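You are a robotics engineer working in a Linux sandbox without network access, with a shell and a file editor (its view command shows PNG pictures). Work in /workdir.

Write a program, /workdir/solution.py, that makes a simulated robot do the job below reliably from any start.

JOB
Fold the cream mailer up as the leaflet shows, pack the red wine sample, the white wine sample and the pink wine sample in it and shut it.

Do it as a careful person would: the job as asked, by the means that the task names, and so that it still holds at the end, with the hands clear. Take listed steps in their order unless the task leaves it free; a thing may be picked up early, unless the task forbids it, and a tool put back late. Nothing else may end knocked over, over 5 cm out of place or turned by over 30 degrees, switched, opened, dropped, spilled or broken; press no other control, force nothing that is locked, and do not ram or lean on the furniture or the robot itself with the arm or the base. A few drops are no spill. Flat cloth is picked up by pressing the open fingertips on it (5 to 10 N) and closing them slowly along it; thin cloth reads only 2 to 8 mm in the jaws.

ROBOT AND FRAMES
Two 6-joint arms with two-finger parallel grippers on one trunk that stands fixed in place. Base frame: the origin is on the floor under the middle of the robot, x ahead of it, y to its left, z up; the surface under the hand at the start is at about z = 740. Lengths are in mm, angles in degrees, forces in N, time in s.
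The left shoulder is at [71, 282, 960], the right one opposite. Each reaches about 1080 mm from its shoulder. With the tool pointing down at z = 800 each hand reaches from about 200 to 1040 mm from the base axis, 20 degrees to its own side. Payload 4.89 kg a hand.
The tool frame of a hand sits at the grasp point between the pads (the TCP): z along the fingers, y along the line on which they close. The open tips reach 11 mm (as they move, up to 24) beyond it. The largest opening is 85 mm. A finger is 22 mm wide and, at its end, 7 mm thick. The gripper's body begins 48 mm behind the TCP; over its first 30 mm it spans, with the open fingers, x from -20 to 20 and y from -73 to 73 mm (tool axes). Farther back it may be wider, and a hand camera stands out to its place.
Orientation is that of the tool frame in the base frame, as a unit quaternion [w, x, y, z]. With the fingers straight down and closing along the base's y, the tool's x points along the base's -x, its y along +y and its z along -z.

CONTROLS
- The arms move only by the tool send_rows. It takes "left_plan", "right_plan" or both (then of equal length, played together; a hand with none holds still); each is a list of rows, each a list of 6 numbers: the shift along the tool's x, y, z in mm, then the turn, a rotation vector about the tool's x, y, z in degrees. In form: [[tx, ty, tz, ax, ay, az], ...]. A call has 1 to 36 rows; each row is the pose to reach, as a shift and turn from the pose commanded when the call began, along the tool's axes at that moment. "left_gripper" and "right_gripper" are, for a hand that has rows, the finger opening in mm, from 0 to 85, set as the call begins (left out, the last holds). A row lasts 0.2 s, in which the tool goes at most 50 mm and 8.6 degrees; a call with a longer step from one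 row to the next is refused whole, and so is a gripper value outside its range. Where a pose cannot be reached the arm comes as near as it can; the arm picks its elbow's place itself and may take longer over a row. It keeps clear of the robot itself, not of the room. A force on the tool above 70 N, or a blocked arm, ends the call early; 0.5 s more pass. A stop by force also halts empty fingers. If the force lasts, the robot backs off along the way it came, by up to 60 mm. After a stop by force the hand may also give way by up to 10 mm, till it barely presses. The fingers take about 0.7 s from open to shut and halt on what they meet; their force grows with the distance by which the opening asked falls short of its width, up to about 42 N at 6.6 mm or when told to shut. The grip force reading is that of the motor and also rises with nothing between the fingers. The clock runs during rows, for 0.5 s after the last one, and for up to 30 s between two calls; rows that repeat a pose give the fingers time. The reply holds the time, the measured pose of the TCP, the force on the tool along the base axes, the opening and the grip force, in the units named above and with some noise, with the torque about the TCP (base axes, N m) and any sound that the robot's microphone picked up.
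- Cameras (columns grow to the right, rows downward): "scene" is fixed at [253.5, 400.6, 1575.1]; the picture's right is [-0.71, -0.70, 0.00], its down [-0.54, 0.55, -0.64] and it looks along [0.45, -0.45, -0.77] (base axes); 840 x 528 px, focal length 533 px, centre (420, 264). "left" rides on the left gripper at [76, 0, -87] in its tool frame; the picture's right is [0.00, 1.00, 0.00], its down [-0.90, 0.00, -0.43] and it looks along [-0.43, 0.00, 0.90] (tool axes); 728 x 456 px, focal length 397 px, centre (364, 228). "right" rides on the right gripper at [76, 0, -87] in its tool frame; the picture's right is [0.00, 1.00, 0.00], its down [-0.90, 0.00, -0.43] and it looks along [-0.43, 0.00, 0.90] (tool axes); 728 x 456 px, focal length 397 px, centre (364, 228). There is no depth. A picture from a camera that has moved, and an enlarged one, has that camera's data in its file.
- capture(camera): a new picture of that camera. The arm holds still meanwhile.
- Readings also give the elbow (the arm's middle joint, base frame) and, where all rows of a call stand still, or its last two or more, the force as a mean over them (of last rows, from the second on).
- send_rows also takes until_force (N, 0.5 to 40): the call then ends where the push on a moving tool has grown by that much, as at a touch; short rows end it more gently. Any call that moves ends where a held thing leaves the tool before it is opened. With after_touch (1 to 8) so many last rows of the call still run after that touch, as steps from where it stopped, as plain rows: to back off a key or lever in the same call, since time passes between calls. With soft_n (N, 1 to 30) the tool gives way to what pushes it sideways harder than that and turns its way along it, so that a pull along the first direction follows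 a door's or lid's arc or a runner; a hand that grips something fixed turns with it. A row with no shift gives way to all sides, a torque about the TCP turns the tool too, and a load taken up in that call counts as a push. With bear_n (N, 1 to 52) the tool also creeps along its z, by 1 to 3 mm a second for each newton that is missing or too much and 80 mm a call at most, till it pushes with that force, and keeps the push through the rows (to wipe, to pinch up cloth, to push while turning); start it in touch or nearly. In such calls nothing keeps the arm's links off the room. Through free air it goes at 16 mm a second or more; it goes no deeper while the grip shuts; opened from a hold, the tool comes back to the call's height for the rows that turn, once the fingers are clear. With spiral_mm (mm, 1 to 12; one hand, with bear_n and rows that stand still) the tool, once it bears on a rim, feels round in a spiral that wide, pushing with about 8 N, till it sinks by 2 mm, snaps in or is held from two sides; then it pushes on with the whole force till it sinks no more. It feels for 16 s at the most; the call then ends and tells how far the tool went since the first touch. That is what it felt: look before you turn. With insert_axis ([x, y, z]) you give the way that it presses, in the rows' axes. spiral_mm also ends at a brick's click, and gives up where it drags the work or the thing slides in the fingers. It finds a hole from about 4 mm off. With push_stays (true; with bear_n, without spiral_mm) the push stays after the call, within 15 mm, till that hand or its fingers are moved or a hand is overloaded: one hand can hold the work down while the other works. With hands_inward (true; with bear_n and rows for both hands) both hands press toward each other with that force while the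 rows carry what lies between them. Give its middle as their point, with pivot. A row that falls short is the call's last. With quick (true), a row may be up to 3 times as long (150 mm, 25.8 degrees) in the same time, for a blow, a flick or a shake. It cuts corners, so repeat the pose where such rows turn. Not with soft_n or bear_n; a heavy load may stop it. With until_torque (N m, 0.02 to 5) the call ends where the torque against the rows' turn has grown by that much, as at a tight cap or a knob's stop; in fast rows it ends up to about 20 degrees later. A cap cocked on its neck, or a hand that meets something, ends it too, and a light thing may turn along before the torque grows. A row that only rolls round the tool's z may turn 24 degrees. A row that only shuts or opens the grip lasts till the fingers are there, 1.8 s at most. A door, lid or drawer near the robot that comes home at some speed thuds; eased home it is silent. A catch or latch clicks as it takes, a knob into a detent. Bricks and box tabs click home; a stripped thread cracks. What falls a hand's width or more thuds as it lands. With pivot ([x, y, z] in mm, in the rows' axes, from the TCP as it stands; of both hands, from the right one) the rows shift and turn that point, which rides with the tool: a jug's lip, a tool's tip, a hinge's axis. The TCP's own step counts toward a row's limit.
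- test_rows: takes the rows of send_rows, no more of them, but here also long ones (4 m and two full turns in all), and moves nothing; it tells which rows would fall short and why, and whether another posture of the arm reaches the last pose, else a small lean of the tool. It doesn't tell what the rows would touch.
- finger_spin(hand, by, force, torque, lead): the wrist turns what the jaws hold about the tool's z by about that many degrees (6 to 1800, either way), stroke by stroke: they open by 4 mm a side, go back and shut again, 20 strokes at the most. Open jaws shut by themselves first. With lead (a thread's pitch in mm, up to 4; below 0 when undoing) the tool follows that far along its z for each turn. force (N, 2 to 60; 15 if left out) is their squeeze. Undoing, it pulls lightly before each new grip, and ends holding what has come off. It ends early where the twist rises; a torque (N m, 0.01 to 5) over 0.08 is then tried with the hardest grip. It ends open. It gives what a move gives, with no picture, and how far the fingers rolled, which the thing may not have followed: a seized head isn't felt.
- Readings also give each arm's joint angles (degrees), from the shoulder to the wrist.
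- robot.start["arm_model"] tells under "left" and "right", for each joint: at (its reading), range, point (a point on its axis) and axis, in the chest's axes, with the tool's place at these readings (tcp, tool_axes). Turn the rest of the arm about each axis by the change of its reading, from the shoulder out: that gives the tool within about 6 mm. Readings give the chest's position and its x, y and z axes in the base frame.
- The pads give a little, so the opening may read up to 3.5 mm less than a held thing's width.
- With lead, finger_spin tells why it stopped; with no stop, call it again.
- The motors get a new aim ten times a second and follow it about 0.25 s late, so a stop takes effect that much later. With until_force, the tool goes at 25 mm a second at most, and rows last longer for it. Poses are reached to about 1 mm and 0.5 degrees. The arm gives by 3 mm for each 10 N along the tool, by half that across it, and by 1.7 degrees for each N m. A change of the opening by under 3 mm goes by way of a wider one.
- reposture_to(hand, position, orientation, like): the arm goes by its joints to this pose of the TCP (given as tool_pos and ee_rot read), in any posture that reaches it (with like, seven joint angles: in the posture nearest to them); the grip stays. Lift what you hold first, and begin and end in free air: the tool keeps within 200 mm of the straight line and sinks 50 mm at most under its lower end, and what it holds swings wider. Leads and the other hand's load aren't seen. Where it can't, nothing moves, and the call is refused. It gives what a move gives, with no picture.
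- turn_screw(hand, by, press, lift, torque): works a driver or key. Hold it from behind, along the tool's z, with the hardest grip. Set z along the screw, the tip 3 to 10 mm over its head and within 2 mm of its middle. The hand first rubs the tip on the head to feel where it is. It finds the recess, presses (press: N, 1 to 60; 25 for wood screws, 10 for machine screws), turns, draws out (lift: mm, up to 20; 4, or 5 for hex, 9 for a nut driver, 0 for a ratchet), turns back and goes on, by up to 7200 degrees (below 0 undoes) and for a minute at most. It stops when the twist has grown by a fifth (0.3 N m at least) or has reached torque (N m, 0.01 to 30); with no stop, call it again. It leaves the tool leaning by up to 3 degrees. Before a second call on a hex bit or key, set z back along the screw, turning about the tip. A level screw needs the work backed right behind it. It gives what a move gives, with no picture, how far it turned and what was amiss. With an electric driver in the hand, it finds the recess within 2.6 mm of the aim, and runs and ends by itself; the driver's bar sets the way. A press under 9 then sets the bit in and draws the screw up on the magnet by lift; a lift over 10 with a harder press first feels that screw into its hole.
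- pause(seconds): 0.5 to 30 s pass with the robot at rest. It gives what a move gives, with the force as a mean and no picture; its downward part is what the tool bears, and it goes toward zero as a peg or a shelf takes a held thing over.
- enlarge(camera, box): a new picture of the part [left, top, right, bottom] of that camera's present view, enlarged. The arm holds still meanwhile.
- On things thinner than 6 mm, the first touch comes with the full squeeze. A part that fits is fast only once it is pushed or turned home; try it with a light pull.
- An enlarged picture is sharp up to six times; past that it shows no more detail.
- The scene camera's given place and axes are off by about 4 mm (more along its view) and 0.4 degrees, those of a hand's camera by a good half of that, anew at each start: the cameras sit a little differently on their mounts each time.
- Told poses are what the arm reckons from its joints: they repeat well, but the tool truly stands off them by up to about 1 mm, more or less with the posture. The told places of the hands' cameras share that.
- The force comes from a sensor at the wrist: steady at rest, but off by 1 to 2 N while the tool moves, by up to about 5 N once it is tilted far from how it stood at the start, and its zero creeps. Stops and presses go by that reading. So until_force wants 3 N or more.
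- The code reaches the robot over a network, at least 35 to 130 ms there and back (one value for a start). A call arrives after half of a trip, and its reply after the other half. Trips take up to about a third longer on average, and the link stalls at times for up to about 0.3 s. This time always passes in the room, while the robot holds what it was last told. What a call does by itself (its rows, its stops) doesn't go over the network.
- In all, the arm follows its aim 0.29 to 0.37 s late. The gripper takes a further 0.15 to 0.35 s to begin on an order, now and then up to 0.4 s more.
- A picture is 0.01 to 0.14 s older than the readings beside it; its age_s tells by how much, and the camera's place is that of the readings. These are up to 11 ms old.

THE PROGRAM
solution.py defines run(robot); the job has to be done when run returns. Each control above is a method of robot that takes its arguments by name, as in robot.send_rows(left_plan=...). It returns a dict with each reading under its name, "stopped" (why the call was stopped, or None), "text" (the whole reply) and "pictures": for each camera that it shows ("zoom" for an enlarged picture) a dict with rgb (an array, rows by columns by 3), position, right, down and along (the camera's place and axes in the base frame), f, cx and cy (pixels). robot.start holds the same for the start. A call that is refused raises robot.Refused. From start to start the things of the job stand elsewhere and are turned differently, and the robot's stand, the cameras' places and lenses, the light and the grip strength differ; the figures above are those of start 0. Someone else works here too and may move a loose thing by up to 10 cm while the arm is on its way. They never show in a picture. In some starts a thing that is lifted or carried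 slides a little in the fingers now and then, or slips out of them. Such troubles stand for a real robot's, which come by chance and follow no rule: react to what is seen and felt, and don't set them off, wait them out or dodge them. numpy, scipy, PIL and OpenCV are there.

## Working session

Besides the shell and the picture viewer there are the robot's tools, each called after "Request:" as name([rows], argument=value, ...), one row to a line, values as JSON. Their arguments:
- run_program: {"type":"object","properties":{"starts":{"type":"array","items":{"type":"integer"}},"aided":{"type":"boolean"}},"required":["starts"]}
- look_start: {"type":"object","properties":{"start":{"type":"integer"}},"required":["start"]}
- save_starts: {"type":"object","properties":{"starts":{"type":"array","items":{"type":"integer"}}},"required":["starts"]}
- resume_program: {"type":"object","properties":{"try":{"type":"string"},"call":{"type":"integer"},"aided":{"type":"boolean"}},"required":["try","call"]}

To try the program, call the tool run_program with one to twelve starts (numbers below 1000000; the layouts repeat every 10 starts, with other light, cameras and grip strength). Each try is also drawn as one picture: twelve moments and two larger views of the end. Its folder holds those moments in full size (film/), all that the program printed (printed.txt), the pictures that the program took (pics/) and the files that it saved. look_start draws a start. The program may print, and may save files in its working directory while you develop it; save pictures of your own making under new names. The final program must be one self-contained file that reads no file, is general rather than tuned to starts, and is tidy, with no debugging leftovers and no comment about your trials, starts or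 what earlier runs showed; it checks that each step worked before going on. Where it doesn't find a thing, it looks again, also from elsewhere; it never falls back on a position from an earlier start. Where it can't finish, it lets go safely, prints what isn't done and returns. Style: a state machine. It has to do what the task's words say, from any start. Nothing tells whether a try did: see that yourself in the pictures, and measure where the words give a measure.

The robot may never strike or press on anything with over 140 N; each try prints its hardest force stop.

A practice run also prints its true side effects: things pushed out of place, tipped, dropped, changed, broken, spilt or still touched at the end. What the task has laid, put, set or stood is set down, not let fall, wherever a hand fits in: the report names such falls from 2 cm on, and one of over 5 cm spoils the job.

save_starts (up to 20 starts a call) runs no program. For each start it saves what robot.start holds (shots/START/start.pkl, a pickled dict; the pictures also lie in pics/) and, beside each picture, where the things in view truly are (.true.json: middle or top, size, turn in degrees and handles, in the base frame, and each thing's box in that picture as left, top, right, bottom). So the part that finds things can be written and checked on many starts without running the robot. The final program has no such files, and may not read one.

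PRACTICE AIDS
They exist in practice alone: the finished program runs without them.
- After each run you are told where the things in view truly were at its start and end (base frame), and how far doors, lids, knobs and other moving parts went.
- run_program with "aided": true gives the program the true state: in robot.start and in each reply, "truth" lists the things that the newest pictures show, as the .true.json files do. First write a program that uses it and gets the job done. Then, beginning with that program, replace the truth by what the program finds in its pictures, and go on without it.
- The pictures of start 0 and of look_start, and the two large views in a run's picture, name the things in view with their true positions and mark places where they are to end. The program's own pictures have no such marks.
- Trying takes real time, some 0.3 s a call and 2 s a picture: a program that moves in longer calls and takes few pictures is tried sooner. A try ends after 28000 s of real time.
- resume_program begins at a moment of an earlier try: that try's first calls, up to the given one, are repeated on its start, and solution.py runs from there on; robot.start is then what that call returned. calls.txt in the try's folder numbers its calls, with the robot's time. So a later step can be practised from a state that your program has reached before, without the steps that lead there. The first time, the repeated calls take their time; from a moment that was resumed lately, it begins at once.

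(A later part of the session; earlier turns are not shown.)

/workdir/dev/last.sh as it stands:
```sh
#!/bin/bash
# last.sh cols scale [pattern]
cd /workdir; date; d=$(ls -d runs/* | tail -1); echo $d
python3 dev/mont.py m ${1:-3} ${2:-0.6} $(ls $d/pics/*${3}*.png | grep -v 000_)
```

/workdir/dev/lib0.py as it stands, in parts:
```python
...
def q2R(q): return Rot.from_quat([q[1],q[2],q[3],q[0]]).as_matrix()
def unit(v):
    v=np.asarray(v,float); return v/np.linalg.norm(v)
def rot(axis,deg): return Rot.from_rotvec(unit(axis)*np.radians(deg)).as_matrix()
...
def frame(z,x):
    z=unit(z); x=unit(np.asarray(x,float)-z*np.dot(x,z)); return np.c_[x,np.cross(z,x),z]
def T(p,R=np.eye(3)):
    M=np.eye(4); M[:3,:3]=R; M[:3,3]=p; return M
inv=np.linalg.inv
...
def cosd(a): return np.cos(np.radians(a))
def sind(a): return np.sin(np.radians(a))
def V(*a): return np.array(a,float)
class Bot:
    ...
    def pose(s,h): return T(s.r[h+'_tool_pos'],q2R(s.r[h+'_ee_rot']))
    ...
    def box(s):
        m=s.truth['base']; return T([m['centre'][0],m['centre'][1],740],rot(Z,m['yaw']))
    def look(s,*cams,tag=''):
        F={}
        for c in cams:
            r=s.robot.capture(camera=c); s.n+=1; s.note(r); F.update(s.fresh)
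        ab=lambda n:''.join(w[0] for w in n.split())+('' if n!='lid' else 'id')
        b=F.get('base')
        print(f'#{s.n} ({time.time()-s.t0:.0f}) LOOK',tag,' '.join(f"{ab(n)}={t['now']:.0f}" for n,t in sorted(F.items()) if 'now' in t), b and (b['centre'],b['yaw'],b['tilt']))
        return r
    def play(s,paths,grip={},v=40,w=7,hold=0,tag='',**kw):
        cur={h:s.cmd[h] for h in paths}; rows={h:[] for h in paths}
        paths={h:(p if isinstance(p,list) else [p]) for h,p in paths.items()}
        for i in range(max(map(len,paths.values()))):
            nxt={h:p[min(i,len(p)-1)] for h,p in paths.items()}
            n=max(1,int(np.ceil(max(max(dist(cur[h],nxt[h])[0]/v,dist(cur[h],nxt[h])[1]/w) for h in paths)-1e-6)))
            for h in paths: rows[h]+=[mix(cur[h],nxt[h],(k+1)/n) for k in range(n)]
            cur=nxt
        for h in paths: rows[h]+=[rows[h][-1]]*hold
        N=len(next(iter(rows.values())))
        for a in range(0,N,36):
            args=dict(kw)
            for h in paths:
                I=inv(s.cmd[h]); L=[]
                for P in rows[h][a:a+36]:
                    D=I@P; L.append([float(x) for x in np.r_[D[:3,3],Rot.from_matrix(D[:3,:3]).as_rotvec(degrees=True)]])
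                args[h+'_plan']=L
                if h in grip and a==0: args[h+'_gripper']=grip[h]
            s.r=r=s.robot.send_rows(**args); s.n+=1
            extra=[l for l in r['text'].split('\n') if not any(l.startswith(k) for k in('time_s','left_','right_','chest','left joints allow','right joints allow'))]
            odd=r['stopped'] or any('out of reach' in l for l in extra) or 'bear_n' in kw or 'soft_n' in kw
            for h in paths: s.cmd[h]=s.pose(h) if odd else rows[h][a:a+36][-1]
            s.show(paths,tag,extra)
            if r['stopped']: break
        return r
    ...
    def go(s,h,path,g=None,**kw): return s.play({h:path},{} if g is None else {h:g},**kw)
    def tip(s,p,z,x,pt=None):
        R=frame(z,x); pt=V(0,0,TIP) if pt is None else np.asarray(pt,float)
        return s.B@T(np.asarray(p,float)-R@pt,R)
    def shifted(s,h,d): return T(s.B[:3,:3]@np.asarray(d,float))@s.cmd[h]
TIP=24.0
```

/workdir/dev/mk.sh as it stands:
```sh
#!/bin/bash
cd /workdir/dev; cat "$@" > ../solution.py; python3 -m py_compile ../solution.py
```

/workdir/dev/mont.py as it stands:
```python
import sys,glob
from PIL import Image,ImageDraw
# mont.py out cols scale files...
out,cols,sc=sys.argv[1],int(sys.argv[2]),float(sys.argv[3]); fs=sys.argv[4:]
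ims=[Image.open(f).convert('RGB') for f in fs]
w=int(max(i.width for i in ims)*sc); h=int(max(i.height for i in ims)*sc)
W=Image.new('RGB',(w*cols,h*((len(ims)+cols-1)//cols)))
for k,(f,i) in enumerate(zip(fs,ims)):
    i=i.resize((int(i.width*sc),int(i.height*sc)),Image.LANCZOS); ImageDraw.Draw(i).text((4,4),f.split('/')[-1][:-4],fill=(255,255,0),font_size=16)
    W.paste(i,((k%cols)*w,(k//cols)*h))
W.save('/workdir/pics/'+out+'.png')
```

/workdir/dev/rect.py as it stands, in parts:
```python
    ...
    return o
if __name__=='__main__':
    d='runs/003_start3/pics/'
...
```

```bash
cd /workdir/dev; sed -i "s/s.show(paths,tag,extra)/s.show(('left','right'),tag,extra)/" lib0.py; cat > e2.py <<'EOF'
def run(robot):
    b=Bot(robot); b.B=b.box()
    zr=unit([0,-0.45,-1]); U=-20
    b.play({'left':b.tip([U,-175,80],[0,.2,-1],-Y),'right':b.tip([U,5,80],zr,Y*-1)},{'left':0,'right':0})
    zl=unit([0,.1,-1])
    b.play({'left':b.tip([U,-139,1.2],zl,-Y),'right':b.tip([U,5,14],zr,-Y)})
    b.go('right',b.tip([U,5,-10],zr,-Y),v=2,until_force=6)
    b.go('right',b.shifted('right',[0,0,-10]),hold=1)
    b.go('left',b.tip([U,-125,1.2],zl,-Y),v=1,until_force=4)
    v0=(inv(b.B)@b.pose('left')@[0,0,TIP,1])[1]; L=65.2
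    b.go('left',b.shifted('left',[0,1.5,0]),hold=2)
    def at(th,out=0):
        z=unit([0,.1+th/200,-1]); 
        if th<=30: return b.tip([U,v0+11+L*(1-cosd(th))+2.0-out,max(2.3,L*sind(th)+2.3)],z,-Y,pt=[-11,0,TIP])
        r=L-min(12,(th-30)/3)
        return b.tip([U,-58.5-r*cosd(th)-1.5*sind(th)-out,r*sind(th)+1.5-1.5*cosd(th)],z,-Y,pt=[-11,0,TIP])
    b.go('left',[at(t) for t in range(0,7,2)],hold=2); b.look('left',tag='6')
    b.go('left',[at(t) for t in range(8,21,2)],hold=2); r=b.look('left',tag='20')
    if b.truth['front wall']['now']<5: return
    cur=20
    for th in (45,90,110,130):
        b.go('left',[at(t) for t in range(cur,th,8)]+[at(th)],hold=3); b.look('left',tag=f'held {th}')
        b.go('left',[at(t) for t in range(th,30,-15)]+[at(31,0),at(31,10)],hold=2); b.look('left',tag='released'); cur=31
    robot.pause(seconds=10); b.look('left','right')
EOF
./mk.sh lib0.py e2.py
```

```text
(no output)
```

Request:
run_program(starts=[3], aided=true)

```text
start 3: the program ran to its end; ended at 31 s after 12 calls; force stops 0; side effects: none; picture: runs/006_start3/film.png
truly, at the start (base frame, mm): cream mailer middle [714.0, 83.0, 741.0], turned -84.0 degrees; red wine sample middle [801.0, 374.0, 748.0], turned -155.0 degrees; cream mailer inside top [718.0, 84.0, 743.0], turned -84.0 degrees; white wine sample middle [1004.0, 289.0, 748.0], turned -152.0 degrees; pink wine sample middle [980.0, -104.0, 748.0], turned -32.0 degrees; cream mailer left front ear middle [611.0, 198.0, 741.0], turned to -0.0 degrees (shut 90.0, open 0.0); cream mailer left inner wall middle [691.0, 289.0, 741.0], turned to 0.0 degrees (shut 90.0, open 0.0); cream mailer left wall top middle [695.0, 254.0, 741.0], turned to 0.0 degrees (shut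 90.0, open 0.0); cream mailer left outer wall middle [699.0, 218.0, 741.0], turned to -0.0 degrees (shut 90.0, open 0.0); cream mailer right front ear middle [639.0, -52.0, 741.0], turned to -0.0 degrees (shut 90.0, open 0.0); cream mailer right inner wall middle [737.0, -123.0, 741.0], turned to 0.0 degrees (shut 90.0, open 0.0); cream mailer right wall top middle [734.0, -88.0, 741.0], turned to 0.0 degrees (shut 90.0, open 0.0); cream mailer front wall middle [624.0, 73.0, 741.0], turned to 0.0 degrees (shut 90.0, open 0.0); cream mailer left back ear middle [789.0, 218.0, 741.0], turned to 0.0 degrees (shut 90.0, open 0.0); cream mailer right outer wall middle [730.0, -52.0, 741.0], turned to -0.0 degrees (shut 90.0, open 0.0); cream mailer right back ear middle [818.0, -32.0, 741.0], turned to 0.0 degrees (shut 90.0, open 0.0)
truly, at the end (base frame, mm): cream mailer middle [716.0, 83.0, 742.0], turned -84.0 degrees; red wine sample middle [801.0, 374.0, 748.0], turned -155.0 degrees; cream mailer inside top [720.0, 84.0, 743.0], turned -84.0 degrees; white wine sample middle [1004.0, 289.0, 748.0], turned -152.0 degrees; pink wine sample middle [980.0, -104.0, 748.0], turned -32.0 degrees; cream mailer front wall middle [626.0, 73.0, 742.0], turned to -0.6 degrees (shut 90.0, open 0.0); cream mailer back wall middle [807.0, 93.0, 742.0], turned to 0.1 degrees (shut 90.0, open 0.0); cream mailer left front ear middle [613.0, 198.0, 742.0], turned to 0.0 degrees (shut 90.0, open 0.0); cream mailer left outer wall middle [701.0, 218.0, 742.0], turned to 0.0 degrees (shut 90.0, open 0.0); cream mailer right outer wall middle [731.0, -52.0, 742.0], turned to -0.1 degrees (shut 90.0, open 0.0); cream mailer left back ear middle [791.0, 218.0, 742.0], turned to 0.0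 degrees (shut 90.0, open 0.0); cream mailer right front ear middle [641.0, -52.0, 742.0], turned to -0.0 degrees (shut 90.0, open 0.0); cream mailer right back ear middle [819.0, -32.0, 742.0], turned to -0.0 degrees (shut 90.0, open 0.0); cream mailer left wall top middle [697.0, 254.0, 742.0], turned to -0.0 degrees (shut 90.0, open 0.0); cream mailer lid middle [895.0, 103.0, 742.0], turned to 0.1 degrees (shut 90.0, open 0.0); cream mailer right wall top middle [735.0, -88.0, 742.0], turned to -0.0 degrees (shut 90.0, open 0.0)
truly, parts that move: cream mailer left front ear turns from 90 (shut) to 0 (open) degrees: -0 at the start, -0 to -0 on the way, 0 at the end; cream mailer left inner wall turns from 90 (shut) to 0 (open) degrees: 0 at the start, 0 to 0 on the way, 0 at the end; cream mailer left wall top turns from 90 (shut) to 0 (open) degrees: 0 at the start, 0 to 0 on the way, -0 at the end; cream mailer left outer wall turns from 90 (shut) to 0 (open) degrees: -0 at the start, -0 to -0 on the way, 0 at the end; cream mailer right front ear turns from 90 (shut) to 0 (open) degrees: -0 at the start, -0 to -0 on the way, -0 at the end; cream mailer right inner wall turns from 90 (shut) to 0 (open) degrees: 0 at the start, 0 to 0 on the way, 0 at the end; cream mailer right wall top turns from 90 (shut) to 0 (open) degrees: 0 at the start, 0 to 0 on the way, -0 at the end; cream mailer front wall turns from 90 (shut) to 0 (open) degrees: 0 at the start, -0.6 to 0 on the way, -0.6 at the end
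#1 t=3.1 (3)  | l tip[ -19.6 -175.2   79.9] F[-0.9 -0.   0.1] g0.0 e[0. 0. 0.] | r tip[ 0.9 -7.2 96.3] F[ 0.1 -0.   1.3] g0.0 e[0. 0. 0.] ['right hand out of reach, approached as far as the arm can: row 10 (row 10: joint 3 at its end (1 is at the shoulder); short by 30.0 mm and 2.0 degrees)']
#2 t=4.0 (4)  | l tip[ -20.3 -162.5   53.5] F[-0.5 -0.   0.3] g0.0 e[0. 0. 0.] | r tip[-3.3 -6.1 77.8] F[0.2 0.3 0.4] g0.0 e[0. 0. 0.] ['right hand out of reach, approached as far as the arm can: row 1 (row 1: joint 3 at its end (1 is at the shoulder); short by 10.0 mm and 1.0 degrees)']
#3 t=8.0 (8)  | l tip[ -20.3 -163.5   53.2] F[-0.4  0.1  0.2] g0.0 e[-0.  -1.  -0.3] | r tip[-7.1 -4.7 48.4] F[0.1 0.3 1.3] g0.0 e[0. 0. 0.] ['right hand out of reach, approached as far as the arm can: row 16 (row 16: joint 3 at its end (1 is at the shoulder); short by 3.0 mm and 0.0 degrees)']
#4 t=9.2 (10)  | l tip[ -20.3 -163.5   53.2] F[-0.5 -0.   0.4] g0.0 e[-0.  -1.  -0.3] | r tip[-9.4 -4.3 38.3] F[-0.1  0.2  0.9] g0.0 e[0. 0. 0.] ['right hand out of reach, approached as far as the arm can: row 1 (row 1: joint 3 at its end (1 is at the shoulder); short by 33.0 mm and 1.0 degrees)']
#5 t=10.4 (11)  | l tip[ -20.4 -163.6   53.3] F[-0.3  0.   0. ] g0.0 e[-0.  -1.1 -0.2] | r tip[-9.2 -4.3 28.3] F[ 0.2 -0.6  0.9] g0.0 e[ 0.2 -0.   0. ] 
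#6 t=18.4 (18)  | l tip[ -20.1 -142.2   25.5] F[-1.  -0.5  0.3] g0.0 e[ 0.1 -0.3  0.5] | r tip[-9.2 -4.2 28.2] F[0.6 0.4 0.5] g0.0 e[ 0.2  0.1 -0.1] 
#7 t=25.1 (26)  | l tip[ -19.7 -124.7    2.7] F[-0.9 -0.8  3.1] g0.0 e[0.3 0.2 1.5] | r tip[-9.2 -4.3 28.3] F[0.4 0.2 0.6] g0.0 e[ 0.2 -0.   0. ] 
#8 t=26.5 (29)  | l tip[ -19.8 -124.1    2.6] F[-0.4 -1.5  3. ] g0.0 e[ 0.3 -0.7  1.4] | r tip[-9.2 -4.2 28.3] F[0.3 0.1 0.5] g0.0 e[0.2 0.1 0. ] 
#9 t=28.5 (32)  | l tip[ -20.2 -122.7    7.9] F[-0.5 -0.2 -0.2] g0.0 e[-0.3 -0.4  0.2] | r tip[-9.2 -4.2 28.2] F[0.6 0.2 0.5] g0.0 e[ 0.2  0.1 -0.1] 
#10 (33) LOOK 6 bw=0 fw=-1 lbe=0 lfe=0 low=0 lwt=-0 lid=0 rbe=-0 rfe=-0 row=-0 rwt=-0 ([716.0, 83.0, 742.0], -84.0, 0)
#11 t=31.2 (36)  | l tip[ -20.2 -119.1   22.7] F[-1.   0.3 -0.3] g0.0 e[-0.2 -0.7  0.2] | r tip[-9.2 -4.2 28.2] F[ 0.5 -0.1  0.8] g0.0 e[ 0.2  0.1 -0.1] 
#12 (38) LOOK 20 bw=0 fw=-1 lbe=0 lfe=0 low=0 lwt=-0 lid=0 rbe=-0 rfe=-0 row=-0 rwt=-0 ([716.0, 83.0, 742.0], -84.0, 0)
```

```bash
cd /workdir; dev/last.sh 3 0.55; head -14 $(ls -d runs/* | tail -1)/printed.txt
```

```text
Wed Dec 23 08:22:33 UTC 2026
runs/006_start3
#1 t=3.1 (3)  | l tip[ -19.6 -175.2   79.9] F[-0.9 -0.   0.1] g0.0 e[0. 0. 0.] | r tip[ 0.9 -7.2 96.3] F[ 0.1 -0.   1.3] g0.0 e[0. 0. 0.] ['right hand out of reach, approached as far as the arm can: row 10 (row 10: joint 3 at its end (1 is at the shoulder); short by 30.0 mm and 2.0 degrees)']
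#2 t=4.0 (4)  | l tip[ -20.3 -162.5   53.5] F[-0.5 -0.   0.3] g0.0 e[0. 0. 0.] | r tip[-3.3 -6.1 77.8] F[0.2 0.3 0.4] g0.0 e[0. 0. 0.] ['right hand out of reach, approached as far as the arm can: row 1 (row 1: joint 3 at its end (1 is at the shoulder); short by 10.0 mm and 1.0 degrees)']
#3 t=8.0 (8)  | l tip[ -20.3 -163.5   53.2] F[-0.4  0.1  0.2] g0.0 e[-0.  -1.  -0.3] | r tip[-7.1 -4.7 48.4] F[0.1 0.3 1.3] g0.0 e[0. 0. 0.] ['right hand out of reach, approached as far as the arm can: row 16 (row 16: joint 3 at its end (1 is at the shoulder); short by 3.0 mm and 0.0 degrees)']
#4 t=9.2 (10)  | l tip[ -20.3 -163.5   53.2] F[-0.5 -0.   0.4] g0.0 e[-0.  -1.  -0.3] | r tip[-9.4 -4.3 38.3] F[-0.1  0.2  0.9] g0.0 e[0. 0. 0.] ['right hand out of reach, approached as far as the arm can: row 1 (row 1: joint 3 at its end (1 is at the shoulder); short by 33.0 mm and 1.0 degrees)']
#5 t=10.4 (11)  | l tip[ -20.4 -163.6   53.3] F[-0.3  0.   0. ] g0.0 e[-0.  -1.1 -0.2] | r tip[-9.2 -4.3 28.3] F[ 0.2 -0.6  0.9] g0.0 e[ 0.2 -0.   0. ] 
#6 t=18.4 (18)  | l tip[ -20.1 -142.2   25.5] F[-1.  -0.5  0.3] g0.0 e[ 0.1 -0.3  0.5] | r tip[-9.2 -4.2 28.2] F[0.6 0.4 0.5] g0.0 e[ 0.2  0.1 -0.1] 
#7 t=25.1 (26)  | l tip[ -19.7 -124.7    2.7] F[-0.9 -0.8  3.1] g0.0 e[0.3 0.2 1.5] | r tip[-9.2 -4.3 28.3] F[0.4 0.2 0.6] g0.0 e[ 0.2 -0.   0. ] 
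#8 t=26.5 (29)  | l tip[ -19.8 -124.1    2.6] F[-0.4 -1.5  3. ] g0.0 e[ 0.3 -0.7  1.4] | r tip[-9.2 -4.2 28.3] F[0.3 0.1 0.5] g0.0 e[0.2 0.1 0. ] 
#9 t=28.5 (32)  | l tip[ -20.2 -122.7    7.9] F[-0.5 -0.2 -0.2] g0.0 e[-0.3 -0.4  0.2] | r tip[-9.2 -4.2 28.2] F[0.6 0.2 0.5] g0.0 e[ 0.2  0.1 -0.1] 
#10 (33) LOOK 6 bw=0 fw=-1 lbe=0 lfe=0 low=0 lwt=-0 lid=0 rbe=-0 rfe=-0 row=-0 rwt=-0 ([716.0, 83.0, 742.0], -84.0, 0)
#11 t=31.2 (36)  | l tip[ -20.2 -119.1   22.7] F[-1.   0.3 -0.3] g0.0 e[-0.2 -0.7  0.2] | r tip[-9.2 -4.2 28.2] F[ 0.5 -0.1  0.8] g0.0 e[ 0.2  0.1 -0.1] 
#12 (38) LOOK 20 bw=0 fw=-1 lbe=0 lfe=0 low=0 lwt=-0 lid=0 rbe=-0 rfe=-0 row=-0 rwt=-0 ([716.0, 83.0, 742.0], -84.0, 0)
```

```bash
cd /workdir/dev; cat > model.py <<'EOF'
"""Offline model: arms, grippers, mailer; reach, clearance and drawing."""
import numpy as np, cv2
from scipy.spatial import cKDTree, ConvexHull
from lib0 import *
def ik(h,P):
    """joint angles + link points, usual posture. returns None when out of reach"""
    m=1 if h=='left' else -1
    M=np.diag([1,m,1.]); p=M@P[:3,3]; z=M@P[:3,2]; x=M@P[:3,0]
    wc=p-242*z; S=V(60,420,960); d=wc-S; r=np.hypot(d[0],d[1])
    if r<135: return None
    a=np.arctan2(d[1],d[0])+np.arcsin(134/r)
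    f=V(np.cos(a),np.sin(a),0); n=V(-np.sin(a),np.cos(a),0)
    j5=np.cross(z,n); s5=np.linalg.norm(j5); j5/=s5
    w2=wc-100*j5; w1=w2+127*n
    rr=(w1-S)@f; hh=w1[2]-960; D=np.hypot(rr,hh)
    c=(D*D-425**2-392**2)/(2*425*392)
    ok=c<np.cos(np.radians(2)); c=min(c,1)
    q3=np.arccos(c); q2=np.arctan2(rr,hh)-np.arctan2(392*np.sin(q3),425+392*np.cos(q3))
    el=S-7*n+425*(f*np.sin(q2)+Z*np.cos(q2))
    q4=np.degrees(q2+q3)+90-np.degrees(np.arctan2(j5@f,j5[2]))
    q4=(q4+66)%360-66
    q5=np.degrees(np.arctan2(s5,-z@n))
    ref=-j5; q6=np.degrees(np.arctan2(np.cross(ref,x)@z,ref@x))
    q=V(-np.degrees(a),np.degrees(q2),np.degrees(q3),q4,q5,q6)
    caps=[(S-138*n,el-131*n,56),(el-150*n,el+30*n,60),(el,w1,42),(w1+50*n,w2,43),(w2-55*j5,wc,43),(wc-58*z,wc+100*z,43)]
    return dict(q=q,D=D,ok=ok and abs(q6)<175 and q4<273 and q5<170,caps=[(M@u,M@v,r) for u,v,r in caps])
def boxv(x0,x1,y0,y1,z0,z1): return np.array([[x,y,z] for x in(x0,x1) for y in(y0,y1) for z in(z0,z1)],float)
def prism(w,yz): return np.array([[x,y,z] for x in(-w,w) for y,z in yz],float)
def bar(w,a,b,r):
    t=np.radians(np.arange(0,360,45)); return prism(w,[(c[0]+r*np.cos(k),c[1]+r*np.sin(k)) for c in(a,b) for k in t])
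def tipz(g): return -77.5+np.sqrt(57.5**2-(g/2-5.5)**2)+44.5
def gripper(g):
    y=g/2; t=tipz(g); parts=[]
    al=np.arcsin(37/57.5)-np.arcsin((y-5.5)/57.5)
    drv=(30.6+31.5*np.cos(al)+3.76*np.sin(al),-83.5+31.5*np.sin(al)-3.76*np.cos(al))
    side=[boxv(-11,11,y,y+7,t-37.5,t),prism(8,[(y+7,t-5),(y+12,t-7),(y+14.5,t-37),(y+7,t-37)]),
          bar(13.5,(y+7.7,t-44.5),(y+25.7,t-51),6.5),bar(13.5,(y+25.7,t-51),drv,6),bar(19.5,(y+7.7,t-44.5),(13.2,-77.5),6),bar(12,drv,(30.6,-83.5),7)]
    for s in side: parts+=[s,s*[1,-1,1]]
    k=np.radians(np.arange(0,360,30))
    parts.append(boxv(-30,30,-42,42,-95,-70))
    parts.append(np.array([[38*np.cos(a),38*np.sin(a),z] for a in k for z in(-142,-90)]))
    Rc=frame([-.43,0,.9],[.9,0,.43])
    parts.append(boxv(-15,15,-22,22,-28,0)@Rc.T+[76,0,-87])
    parts.append(bar(6,(0,0),(0,0),6)+[0,0,0]) ; parts[-1]=np.array([[x,yy,z] for x,z in((36,-135),(36,-123),(82,-108),(82,-120)) for yy in(-6,6)],float)
    parts.append(boxv(-62,-40,-22,22,-185,-145))
    return parts
def sample(v,step=2.5):
    H=ConvexHull(v); out=[]
    for tri in v[H.simplices]:
        n=int(max(np.linalg.norm(tri-np.roll(tri,1,0),axis=1))/step)+1
        i,j=np.mgrid[0:n+1,0:n+1]; m=i+j<=n
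        out.append(tri[0]+np.outer(i[m]/n,tri[1]-tri[0])+np.outer(j[m]/n,tri[2]-tri[0]))
    P=np.vstack(out); return P[np.unique(np.round(P/step*1.5),axis=0,return_index=True)[1]]
_c={}
def gpts(g):
    g=round(g)
    if g not in _c:
        L=[sample(v,2.5 if i<12 else 5) for i,v in enumerate(gripper(g))]
        _c[g]=(np.vstack(L),np.concatenate([[i]*len(l) for i,l in enumerate(L)]))
    return _c[g]
PN=['pad','pad','back','back','foll','foll','coup','coup','spr','spr','drv','drv','palm','base','cam','arm','plug']
def sym(h): return h+[(-u,v) for u,v in h[::-1]]
EAR=[(100,61.5),(151,61.5),(155,66),(155,106),(130,120),(100,122)]
PAN={'base':(None,None,None,sym([(103.2,-58.5),(103.2,58.5)])),
 'fw':('base',(0,-58.5),(-1,0),sym([(100,-58.5),(100,-123.7)])),
 'bw':('base',(0,58.5),(1,0),sym([(100,58.5),(100,123.7)])),
 'lid':('bw',(0,123.7),(1,0),sym([(93,123.7),(93,237)])),
 'tf':('lid',(0,237),(1,0),sym([(88.5,237),(88.5,279),(82,292),(69,297.5)]))}
for c,m in(('r',1),('l',-1)):
    f=lambda L,k=1:[(m*u,k*v) for u,v in L]
    PAN[c+'fe']=('fw',(100*m,0),(0,-m),f(EAR,-1)); PAN[c+'be']=('bw',(100*m,0),(0,-m),f(EAR))
    PAN[c+'ow']=('base',(103.2*m,0),(0,-m),f([(103.2,-60),(168.3,-60),(168.3,60),(103.2,60)]))
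    PAN[c+'wt']=(c+'ow',(168.3*m,0),(0,-m),f([(168.3,-56.7),(175.1,-56.7),(175.1,56.7),(168.3,56.7)]))
    PAN[c+'iw']=(c+'wt',(175.1*m,0),(0,-m),f([(175.1,-56.4),(239,-53.5),(239,53.5),(175.1,56.4)]))
    PAN[c+'lw']=('lid',(92*m,0),(0,-m),f([(92,126),(101,127),(111,131),(121,138),(141,161),(149,174),(149,211),(92,231)]))
def ptf(n,A):
    par,pv,ax,_=PAN[n]
    if par is None: return np.eye(4)
    R=rot([*ax,0],A.get(n,0)); p=V(*pv,1.5)
    return ptf(par,A)@T(p-R@p,R)
def ppt(n,A,u,v,z=1.5): return (ptf(n,A)@[u,v,z,1])[:3]
def panels(A): return {n:np.array([[u,v,z,1] for u,v in PAN[n][3] for z in(0.1,2.9)])@ptf(n,A).T[:,:3] for n in PAN}
def pdist(n,A,pts):
    """distance from points (box frame) to a panel"""
    I=inv(ptf(n,A)); q=pts@I[:3,:3].T+I[:3,3]; E=ConvexHull(np.array(PAN[n][3],float)).equations
    e=(q[:,:2]@E[:,:2].T+E[:,2]).max(1); zz=np.abs(q[:,2]-1.5)-1.4
    return np.where((e>0)|(zz>0),np.hypot(np.maximum(e,0),np.maximum(zz,0)),np.maximum(e,zz))
def tf(P,pts): return pts@P[:3,:3].T+P[:3,3]
def segd(pts,a,b):
    d=b-a; t=np.clip((pts-a)@d/(d@d),0,1); return np.linalg.norm(pts-a-np.outer(t,d),axis=1)
def check(B,hands,A=None,near=6,tag='',quiet=False):
    """hands: {h:(pose in base frame, gap)}"""
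    o=tag; K={}; G={}; res={}
    for h,(P,g) in hands.items():
        k=K[h]=ik(h,P); pts,lab=gpts(g); G[h]=W=tf(P,pts); Q=tf(inv(B),W)
        o+=f" | {h[0]} {'' if k['ok'] else 'UNREACH '}D{k['D']:.0f} q{np.round(k['q']).astype(int)}"
        zmin=min(min(a[2],b[2])-r for a,b,r in k['caps'])-740
        if zmin<25: o+=f' ARMLOW {zmin:.0f}'
        i=Q[:,2].argmin()
        if Q[i,2]<near: o+=f' table:{PN[lab[i]]}{Q[i,2]:.1f}'
        if A is not None:
            for n in PAN:
                d=pdist(n,A,Q); i=d.argmin(); res[h,n]=d[i]
                if d[i]<near: o+=f' {n}:{PN[lab[i]]}{d[i]:.1f}'
    if len(hands)==2:
        gg=cKDTree(G['left'][::3]).query(G['right'][::3])[0].min(); aa=1e9
        for h,k in(('left','right'),('right','left')):
            for a,b,r in K[h]['caps']:
                aa=min(aa,segd(G[k][::10],a,b).min()-r)
                for c,d,r2 in K[k]['caps']: aa=min(aa,segd(np.linspace(c,d,15),a,b).min()-r-r2)
        o+=f' | grips {gg:.0f} arms {aa:.0f}'; res['gg']=gg; res['aa']=aa
    res['text']=o
    if not quiet: print(o)
    return res
def draw(B,hands,A,eye=(-.6,-1,.7),sc=1.3,size=(560,460),c=(0,20,70),arms=True,tag=''):
    objs=[(v,(225,205,150) if n[-1]!='e' else (230,170,120)) for n,v in panels(A).items()]
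    for h,(P,g) in hands.items():
        col=(90,110,200) if h=='left' else (200,90,90)
        objs+=[(tf(inv(B)@P,v),col) for v in gripper(g)]
        if arms:
            for a,b,r in ik(h,P)['caps'][2:]:
                F=frame(b-a,[.3,.5,.7]); k=np.radians(np.arange(0,360,30)); ring=np.outer(np.cos(k),F[:,0])*r+np.outer(np.sin(k),F[:,1])*r
                objs.append((tf(inv(B),np.vstack([a+ring,b+ring])),tuple(.5*x+110 for x in col)))
    e=unit(eye); rt=unit(np.cross(Z,e)) if abs(e[2])<.999 else X; up=np.cross(e,rt); W,H=size
    im=np.full((H,W,3),245,np.uint8); zb=np.full((H,W),-1e9); ids=np.zeros((H,W),int)
    for oi,(v,col) in enumerate(objs):
        Hh=ConvexHull(v); q=np.c_[W/2+sc*(v-c)@rt,H/2-sc*(v-c)@up,(v-c)@e]
        for s,eq in zip(Hh.simplices,Hh.equations):
            if eq[:3]@e<1e-3: continue
            t=q[s]; x0,y0=np.maximum(t[:,:2].min(0).astype(int),0); x1,y1=np.minimum(t[:,:2].max(0).astype(int)+2,[W,H])
            if x1<=x0 or y1<=y0: continue
            try: Mi=inv(np.c_[t[:,:2],np.ones(3)])
            except Exception: continue
            xx,yy=np.meshgrid(np.arange(x0,x1),np.arange(y0,y1)); w=np.stack([xx,yy,xx*0+1],-1)@Mi
            z=w@t[:,2]; m=(w>-1e-6).all(-1)&(z>zb[y0:y1,x0:x1])
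            zb[y0:y1,x0:x1][m]=z[m]; ids[y0:y1,x0:x1][m]=oi+1
            im[y0:y1,x0:x1][m]=np.array(col)*(.55+.45*abs(eq[:3]@unit(e+[.2,.1,.8])))
    im[1:][ids[1:]!=ids[:-1]]=30; im[:,1:][ids[:,1:]!=ids[:,:-1]]=30
    cv2.putText(im,tag,(5,16),0,.5,(0,0,0),1); return im
def sheet(ims,cols=3,name='v'):
    while len(ims)%cols: ims=ims+[ims[0]*0]
    cv2.imwrite(f'/workdir/pics/{name}.png',np.vstack([np.hstack(ims[i:i+cols]) for i in range(0,len(ims),cols)])[:,:,::-1])
def tipP(B,p,z,x,pt=(0,0,24)):
    R=frame(z,x); return B@T(V(*p)-R@V(*pt),R)
if __name__=='__main__':
    print(ik('left',T([701.2,334.7,991.5],frame(-Z,-X)))['q'],ik('right',T([721.8,13.2,765.9],q2R([-0.013,-0.05,0.971,0.231])))['q'],ik('left',T([685.6,351,766.1],q2R([-0.002,-0.052,0.999,0])))['q'])
    B=T([714,83,740],rot(Z,-84)); ims=[]
    for th in (0,90,130):
        A={'fw':th}; p=ppt('fw',A,-20,-123 if th==0 else -112,0)
        H={'left':(tipP(B,p,[0.2,.1+th/200,-1],-Y,(-11,0,24)),0),'right':(tipP(B,[0,5,8],[-.55,-.2,-1],-Y),0)}
        check(B,H,A); ims.append(draw(B,H,A))
    sheet(ims)
EOF
python3 model.py
```

```text
[ -4.4  22.1  85.8 107.9  90.    4.4] [ 15.4  51.7  77.8 134.2  63.6 -10.6] [ -6.   36.8 101.4 137.9  90.    0. ]
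 | l D449 q[ 16  34 113 157  82 -24] table:pad-3.6 fw:pad-0.7 | r D703 q[ 19  59  61 116  60  -9] table:pad2.8 base:pad-0.1 | grips 63 arms 86
 | l D436 q[ 19  35 116 181  92 -27] fw:pad-0.0 | r D703 q[ 19  59  61 116  60  -9] table:pad2.8 base:pad-0.1 | grips 35 arms 95
 | l D450 q[ 19  41 113 192  96 -26] fw:pad-1.0 | r D703 q[ 19  59  61 116  60  -9] table:pad2.8 base:pad-0.1 | grips 15 arms 73
```

View /workdir/pics/v.png

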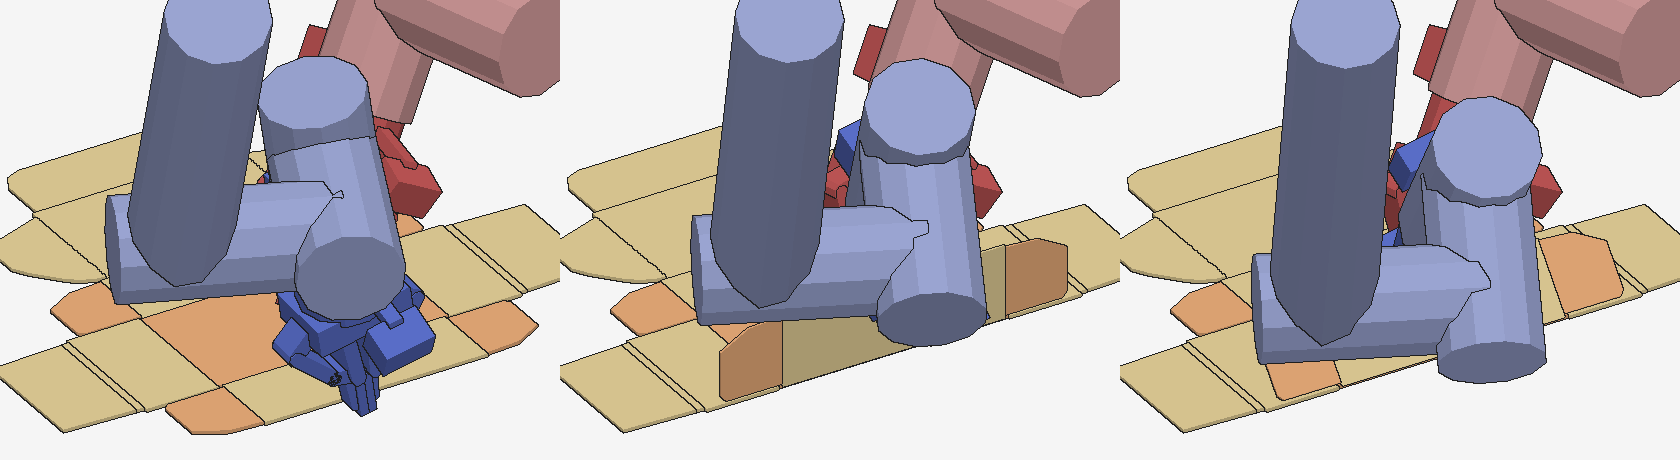

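```bash
cd /workdir/dev; cat > e2.py <<'EOF'
def run(robot):
    b=Bot(robot); b.B=b.box()
    zr=unit([-.55,-.2,-1]); U=-20; H=V(0,5,0)
    zl=unit([0,.05,-1])
    b.play({'left':b.tip([U,-150,80],zl,-Y),'right':b.tip(H+[0,0,80],zr,-Y)},{'left':0,'right':0})
    b.play({'left':b.tip([U,-139,0],zl,-Y),'right':b.tip(H+[0,0,12],zr,-Y)})
    b.go('right',b.tip(H-[0,0,10],zr,-Y),v=2,until_force=6)
    b.go('right',b.shifted('right',[0,0,-10]),hold=1)
    b.go('left',b.tip([U,-125,0],zl,-Y),v=1,until_force=4)
    v0=(inv(b.B)@b.pose('left')@[-11,0,TIP,1])[1]; L=65.2
    b.go('left',b.shifted('left',[0,1.5,0]),hold=2)
    def at(th,out=0):
        z=unit([max(0,th-40)/300,.05+th/200,-1]); 
        if th<=30: return b.tip([U,v0+L*(1-cosd(th))+2.0-out,L*sind(th)+.5],z,-Y,pt=[-11,0,TIP])
        r=L-min(12,(th-30)/3)
        return b.tip([U,-58.5-r*cosd(th)-1.5*sind(th)-out,r*sind(th)+1.5-1.5*cosd(th)],z,-Y,pt=[-11,0,TIP])
    b.go('left',[at(t) for t in range(0,7,2)],hold=2); b.look('left',tag='6')
    b.go('left',[at(t) for t in range(8,21,2)],hold=2); r=b.look('left',tag='20')
    if b.truth['front wall']['now']<5: return
    cur=20
    for th in (45,90,110,130):
        b.go('left',[at(t) for t in range(cur,th,8)]+[at(th)],hold=3); b.look('left',tag=f'held {th}')
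        b.go('left',[at(t) for t in range(th,30,-15)]+[at(31,0),at(31,10)],hold=2); b.look('left',tag='released'); cur=31
    robot.pause(seconds=10); b.look('left','right')
EOF
./mk.sh lib0.py e2.py
```

```text
(no output)
```

Request:
run_program(starts=[3], aided=true)

```text
start 3: the program ran to its end; ended at 16 s after 10 calls; force stops 0; side effects: club box is still touched; picture: runs/007_start3/film.png
truly, at the start (base frame, mm): cream mailer middle [714.0, 83.0, 741.0], turned -84.0 degrees; red wine sample middle [801.0, 374.0, 748.0], turned -155.0 degrees; cream mailer inside top [718.0, 84.0, 743.0], turned -84.0 degrees; white wine sample middle [1004.0, 289.0, 748.0], turned -152.0 degrees; pink wine sample middle [980.0, -104.0, 748.0], turned -32.0 degrees; cream mailer left front ear middle [611.0, 198.0, 741.0], turned to -0.0 degrees (shut 90.0, open 0.0); cream mailer left inner wall middle [691.0, 289.0, 741.0], turned to 0.0 degrees (shut 90.0, open 0.0); cream mailer left wall top middle [695.0, 254.0, 741.0], turned to 0.0 degrees (shut 90.0, open 0.0); cream mailer left outer wall middle [699.0, 218.0, 741.0], turned to -0.0 degrees (shut 90.0, open 0.0); cream mailer right front ear middle [639.0, -52.0, 741.0], turned to -0.0 degrees (shut 90.0, open 0.0); cream mailer right inner wall middle [737.0, -123.0, 741.0], turned to 0.0 degrees (shut 90.0, open 0.0); cream mailer right wall top middle [734.0, -88.0, 741.0], turned to 0.0 degrees (shut 90.0, open 0.0); cream mailer front wall middle [624.0, 73.0, 741.0], turned to 0.0 degrees (shut 90.0, open 0.0); cream mailer left back ear middle [789.0, 218.0, 741.0], turned to 0.0 degrees (shut 90.0, open 0.0); cream mailer right outer wall middle [730.0, -52.0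, 741.0], turned to -0.0 degrees (shut 90.0, open 0.0); cream mailer right back ear middle [818.0, -32.0, 741.0], turned to 0.0 degrees (shut 90.0, open 0.0)
truly, at the end (base frame, mm): cream mailer middle [717.0, 84.0, 741.0], turned -84.0 degrees; red wine sample middle [801.0, 374.0, 748.0], turned -155.0 degrees; cream mailer inside top [721.0, 84.0, 743.0], turned -84.0 degrees; white wine sample middle [1004.0, 289.0, 748.0], turned -152.0 degrees; pink wine sample middle [980.0, -104.0, 748.0], turned -32.0 degrees; cream mailer front wall middle [627.0, 74.0, 742.0], turned to 1.2 degrees (shut 90.0, open 0.0); cream mailer back wall middle [808.0, 93.0, 741.0], turned to 0.0 degrees (shut 90.0, open 0.0); cream mailer left front ear middle [615.0, 199.0, 742.0], turned to 0.0 degrees (shut 90.0, open 0.0); cream mailer right outer wall middle [732.0, -52.0, 742.0], turned to 0.0 degrees (shut 90.0, open 0.0); cream mailer right back ear middle [820.0, -32.0, 742.0], turned to 0.0 degrees (shut 90.0, open 0.0); cream mailer left outer wall middle [703.0, 219.0, 741.0], turned to 0.0 degrees (shut 90.0, open 0.0); cream mailer right front ear middle [642.0, -51.0, 742.0], turned to 0.0 degrees (shut 90.0, open 0.0); cream mailer left back ear middle [793.0, 219.0, 742.0], turned to 0.0 degrees (shut 90.0, open 0.0); cream mailer right wall top middle [736.0, -87.0, 742.0], turned to -0.0 degrees (shut 90.0, open 0.0); cream mailer lid middle [897.0, 103.0, 742.0], turned to 0.0 degrees (shut 90.0, open 0.0); cream mailer left wall top middle [699.0, 255.0, 742.0], turned to -0.0 degrees (shut 90.0, open 0.0)
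truly, parts that move: cream mailer left front ear turns from 90 (shut) to 0 (open) degrees: -0 at the start, -0 to -0 on the way, 0 at the end; cream mailer left inner wall turns from 90 (shut) to 0 (open) degrees: 0 at the start, 0 to 0 on the way, 0 at the end; cream mailer left wall top turns from 90 (shut) to 0 (open) degrees: 0 at the start, 0 to 0 on the way, -0 at the end; cream mailer left outer wall turns from 90 (shut) to 0 (open) degrees: -0 at the start, -0 to -0 on the way, 0 at the end; cream mailer right front ear turns from 90 (shut) to 0 (open) degrees: -0 at the start, -0 to -0 on the way, 0 at the end; cream mailer right inner wall turns from 90 (shut) to 0 (open) degrees: 0 at the start, 0 to 0 on the way, 0 at the end; cream mailer right wall top turns from 90 (shut) to 0 (open) degrees: 0 at the start, 0 to 0 on the way, -0 at the end; cream mailer front wall turns from 90 (shut) to 0 (open) degrees: 0 at the start, 0 to 1.2 on the way, 1.2 at the end
#1 t=2.7 (3)  | l tip[ -19.9 -149.4   79.8] F[-0.8 -0.1 -0.1] g0.0 e[ 0.1  0.7 -0.2] | r tip[-0.4  4.9 80.2] F[-0.3  0.2  0.5] g0.0 e[-0.5 -0.   0.2] 
#2 t=4.0 (4)  | l tip[ -20.4 -138.7   -0.2] F[-0.7  0.1  0.3] g0.0 e[-0.4  0.4 -0.2] | r tip[-0.6  4.8 12.4] F[-0.5  0.4  0.7] g0.0 e[-0.6 -0.2  0.4] 
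#3 t=6.0 (7)  | l tip[ -20.3 -138.8   -0.1] F[-0.6  0.2  0.1] g0.0 e[-0.3  0.3 -0.1] | r tip[-0.8  5.   6.1] F[-0.8  0.4  3.1] g0.0 e[0. 0. 0.] ['stopped in row 6 (right hand): the force on the tool changed']
#4 t=7.1 (10)  | l tip[ -20.3 -139.     0.2] F[-0.7  0.2  0.3] g0.0 e[-0.3 -0.1  0.2] | r tip[-0.5  5.1  4.9] F[ 1.1 -6.6 19.8] g0.0 e[0.4 0.1 8.7] 
#5 t=9.6 (16)  | l tip[ -20.  -133.3    0.6] F[-0.2 -0.3  0.5] g0.0 e[0. 0. 0.] | r tip[-0.5  6.2  6.1] F[-0.5 -0.2  4. ] g0.0 e[0.5 1.1 9.9] ['stopped in row 9 (left hand): the force on the tool changed ']
#6 t=11.0 (19)  | l tip[ -19.8 -131.8   -0.4] F[-1.3 -1.4  0.4] g0.0 e[ 0.3 -0.  -1. ] | r tip[-0.4  6.5  6.1] F[-0.4  0.6  4.2] g0.0 e[0.6 1.4 9.9] 
#7 t=12.9 (23)  | l tip[ -19.8 -130.6    5.6] F[-0.6  0.2  0. ] g0.0 e[ 0.2  0.2 -0.9] | r tip[-0.4  6.6  6.1] F[-0.7  0.9  3.9] g0.0 e[0.6 1.5 9.9] 
#8 (24) LOOK 6 bw=-0 fw=1 lbe=0 lfe=0 low=0 lwt=-0 lid=0 rbe=0 rfe=0 row=0 rwt=-0 ([717.0, 84.0, 741.0], -84.0, 0)
#9 t=15.8 (29)  | l tip[ -20.2 -126.8   21. ] F[-0.6 -0.1 -0.3] g0.0 e[-0.2  0.4 -0.2] | r tip[-0.4  6.6  6.1] F[-0.7  0.9  3.9] g0.0 e[0.6 1.5 9.9] 
#10 (30) LOOK 20 bw=0 fw=1 lbe=0 lfe=0 low=0 lwt=-0 lid=0 rbe=0 rfe=0 row=0 rwt=-0 ([717.0, 84.0, 741.0], -84.0, 0)
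```

```bash
cd /workdir; dev/last.sh 3 0.55; head -14 $(ls -d runs/* | tail -1)/printed.txt
```

```text
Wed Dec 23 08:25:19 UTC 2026
runs/007_start3
#1 t=2.7 (3)  | l tip[ -19.9 -149.4   79.8] F[-0.8 -0.1 -0.1] g0.0 e[ 0.1  0.7 -0.2] | r tip[-0.4  4.9 80.2] F[-0.3  0.2  0.5] g0.0 e[-0.5 -0.   0.2] 
#2 t=4.0 (4)  | l tip[ -20.4 -138.7   -0.2] F[-0.7  0.1  0.3] g0.0 e[-0.4  0.4 -0.2] | r tip[-0.6  4.8 12.4] F[-0.5  0.4  0.7] g0.0 e[-0.6 -0.2  0.4] 
#3 t=6.0 (7)  | l tip[ -20.3 -138.8   -0.1] F[-0.6  0.2  0.1] g0.0 e[-0.3  0.3 -0.1] | r tip[-0.8  5.   6.1] F[-0.8  0.4  3.1] g0.0 e[0. 0. 0.] ['stopped in row 6 (right hand): the force on the tool changed']
#4 t=7.1 (10)  | l tip[ -20.3 -139.     0.2] F[-0.7  0.2  0.3] g0.0 e[-0.3 -0.1  0.2] | r tip[-0.5  5.1  4.9] F[ 1.1 -6.6 19.8] g0.0 e[0.4 0.1 8.7] 
#5 t=9.6 (16)  | l tip[ -20.  -133.3    0.6] F[-0.2 -0.3  0.5] g0.0 e[0. 0. 0.] | r tip[-0.5  6.2  6.1] F[-0.5 -0.2  4. ] g0.0 e[0.5 1.1 9.9] ['stopped in row 9 (left hand): the force on the tool changed ']
#6 t=11.0 (19)  | l tip[ -19.8 -131.8   -0.4] F[-1.3 -1.4  0.4] g0.0 e[ 0.3 -0.  -1. ] | r tip[-0.4  6.5  6.1] F[-0.4  0.6  4.2] g0.0 e[0.6 1.4 9.9] 
#7 t=12.9 (23)  | l tip[ -19.8 -130.6    5.6] F[-0.6  0.2  0. ] g0.0 e[ 0.2  0.2 -0.9] | r tip[-0.4  6.6  6.1] F[-0.7  0.9  3.9] g0.0 e[0.6 1.5 9.9] 
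#8 (24) LOOK 6 bw=-0 fw=1 lbe=0 lfe=0 low=0 lwt=-0 lid=0 rbe=0 rfe=0 row=0 rwt=-0 ([717.0, 84.0, 741.0], -84.0, 0)
#9 t=15.8 (29)  | l tip[ -20.2 -126.8   21. ] F[-0.6 -0.1 -0.3] g0.0 e[-0.2  0.4 -0.2] | r tip[-0.4  6.6  6.1] F[-0.7  0.9  3.9] g0.0 e[0.6 1.5 9.9] 
#10 (30) LOOK 20 bw=0 fw=1 lbe=0 lfe=0 low=0 lwt=-0 lid=0 rbe=0 rfe=0 row=0 rwt=-0 ([717.0, 84.0, 741.0], -84.0, 0)
```

```bash
cd /workdir/dev; python3 - <<'EOF'
s=open('e2.py').read()
s=s.replace("b.go('right',b.shifted('right',[0,0,-10]),hold=1)","b.go('right',b.cmd['right'],hold=5,bear_n=22,push_stays=True,insert_axis=list(b.cmd['right'][:3,:3].T@-Z))")
open('e2.py','w').write(s)
EOF
./mk.sh lib0.py e2.py
```

```text
(no output)
```

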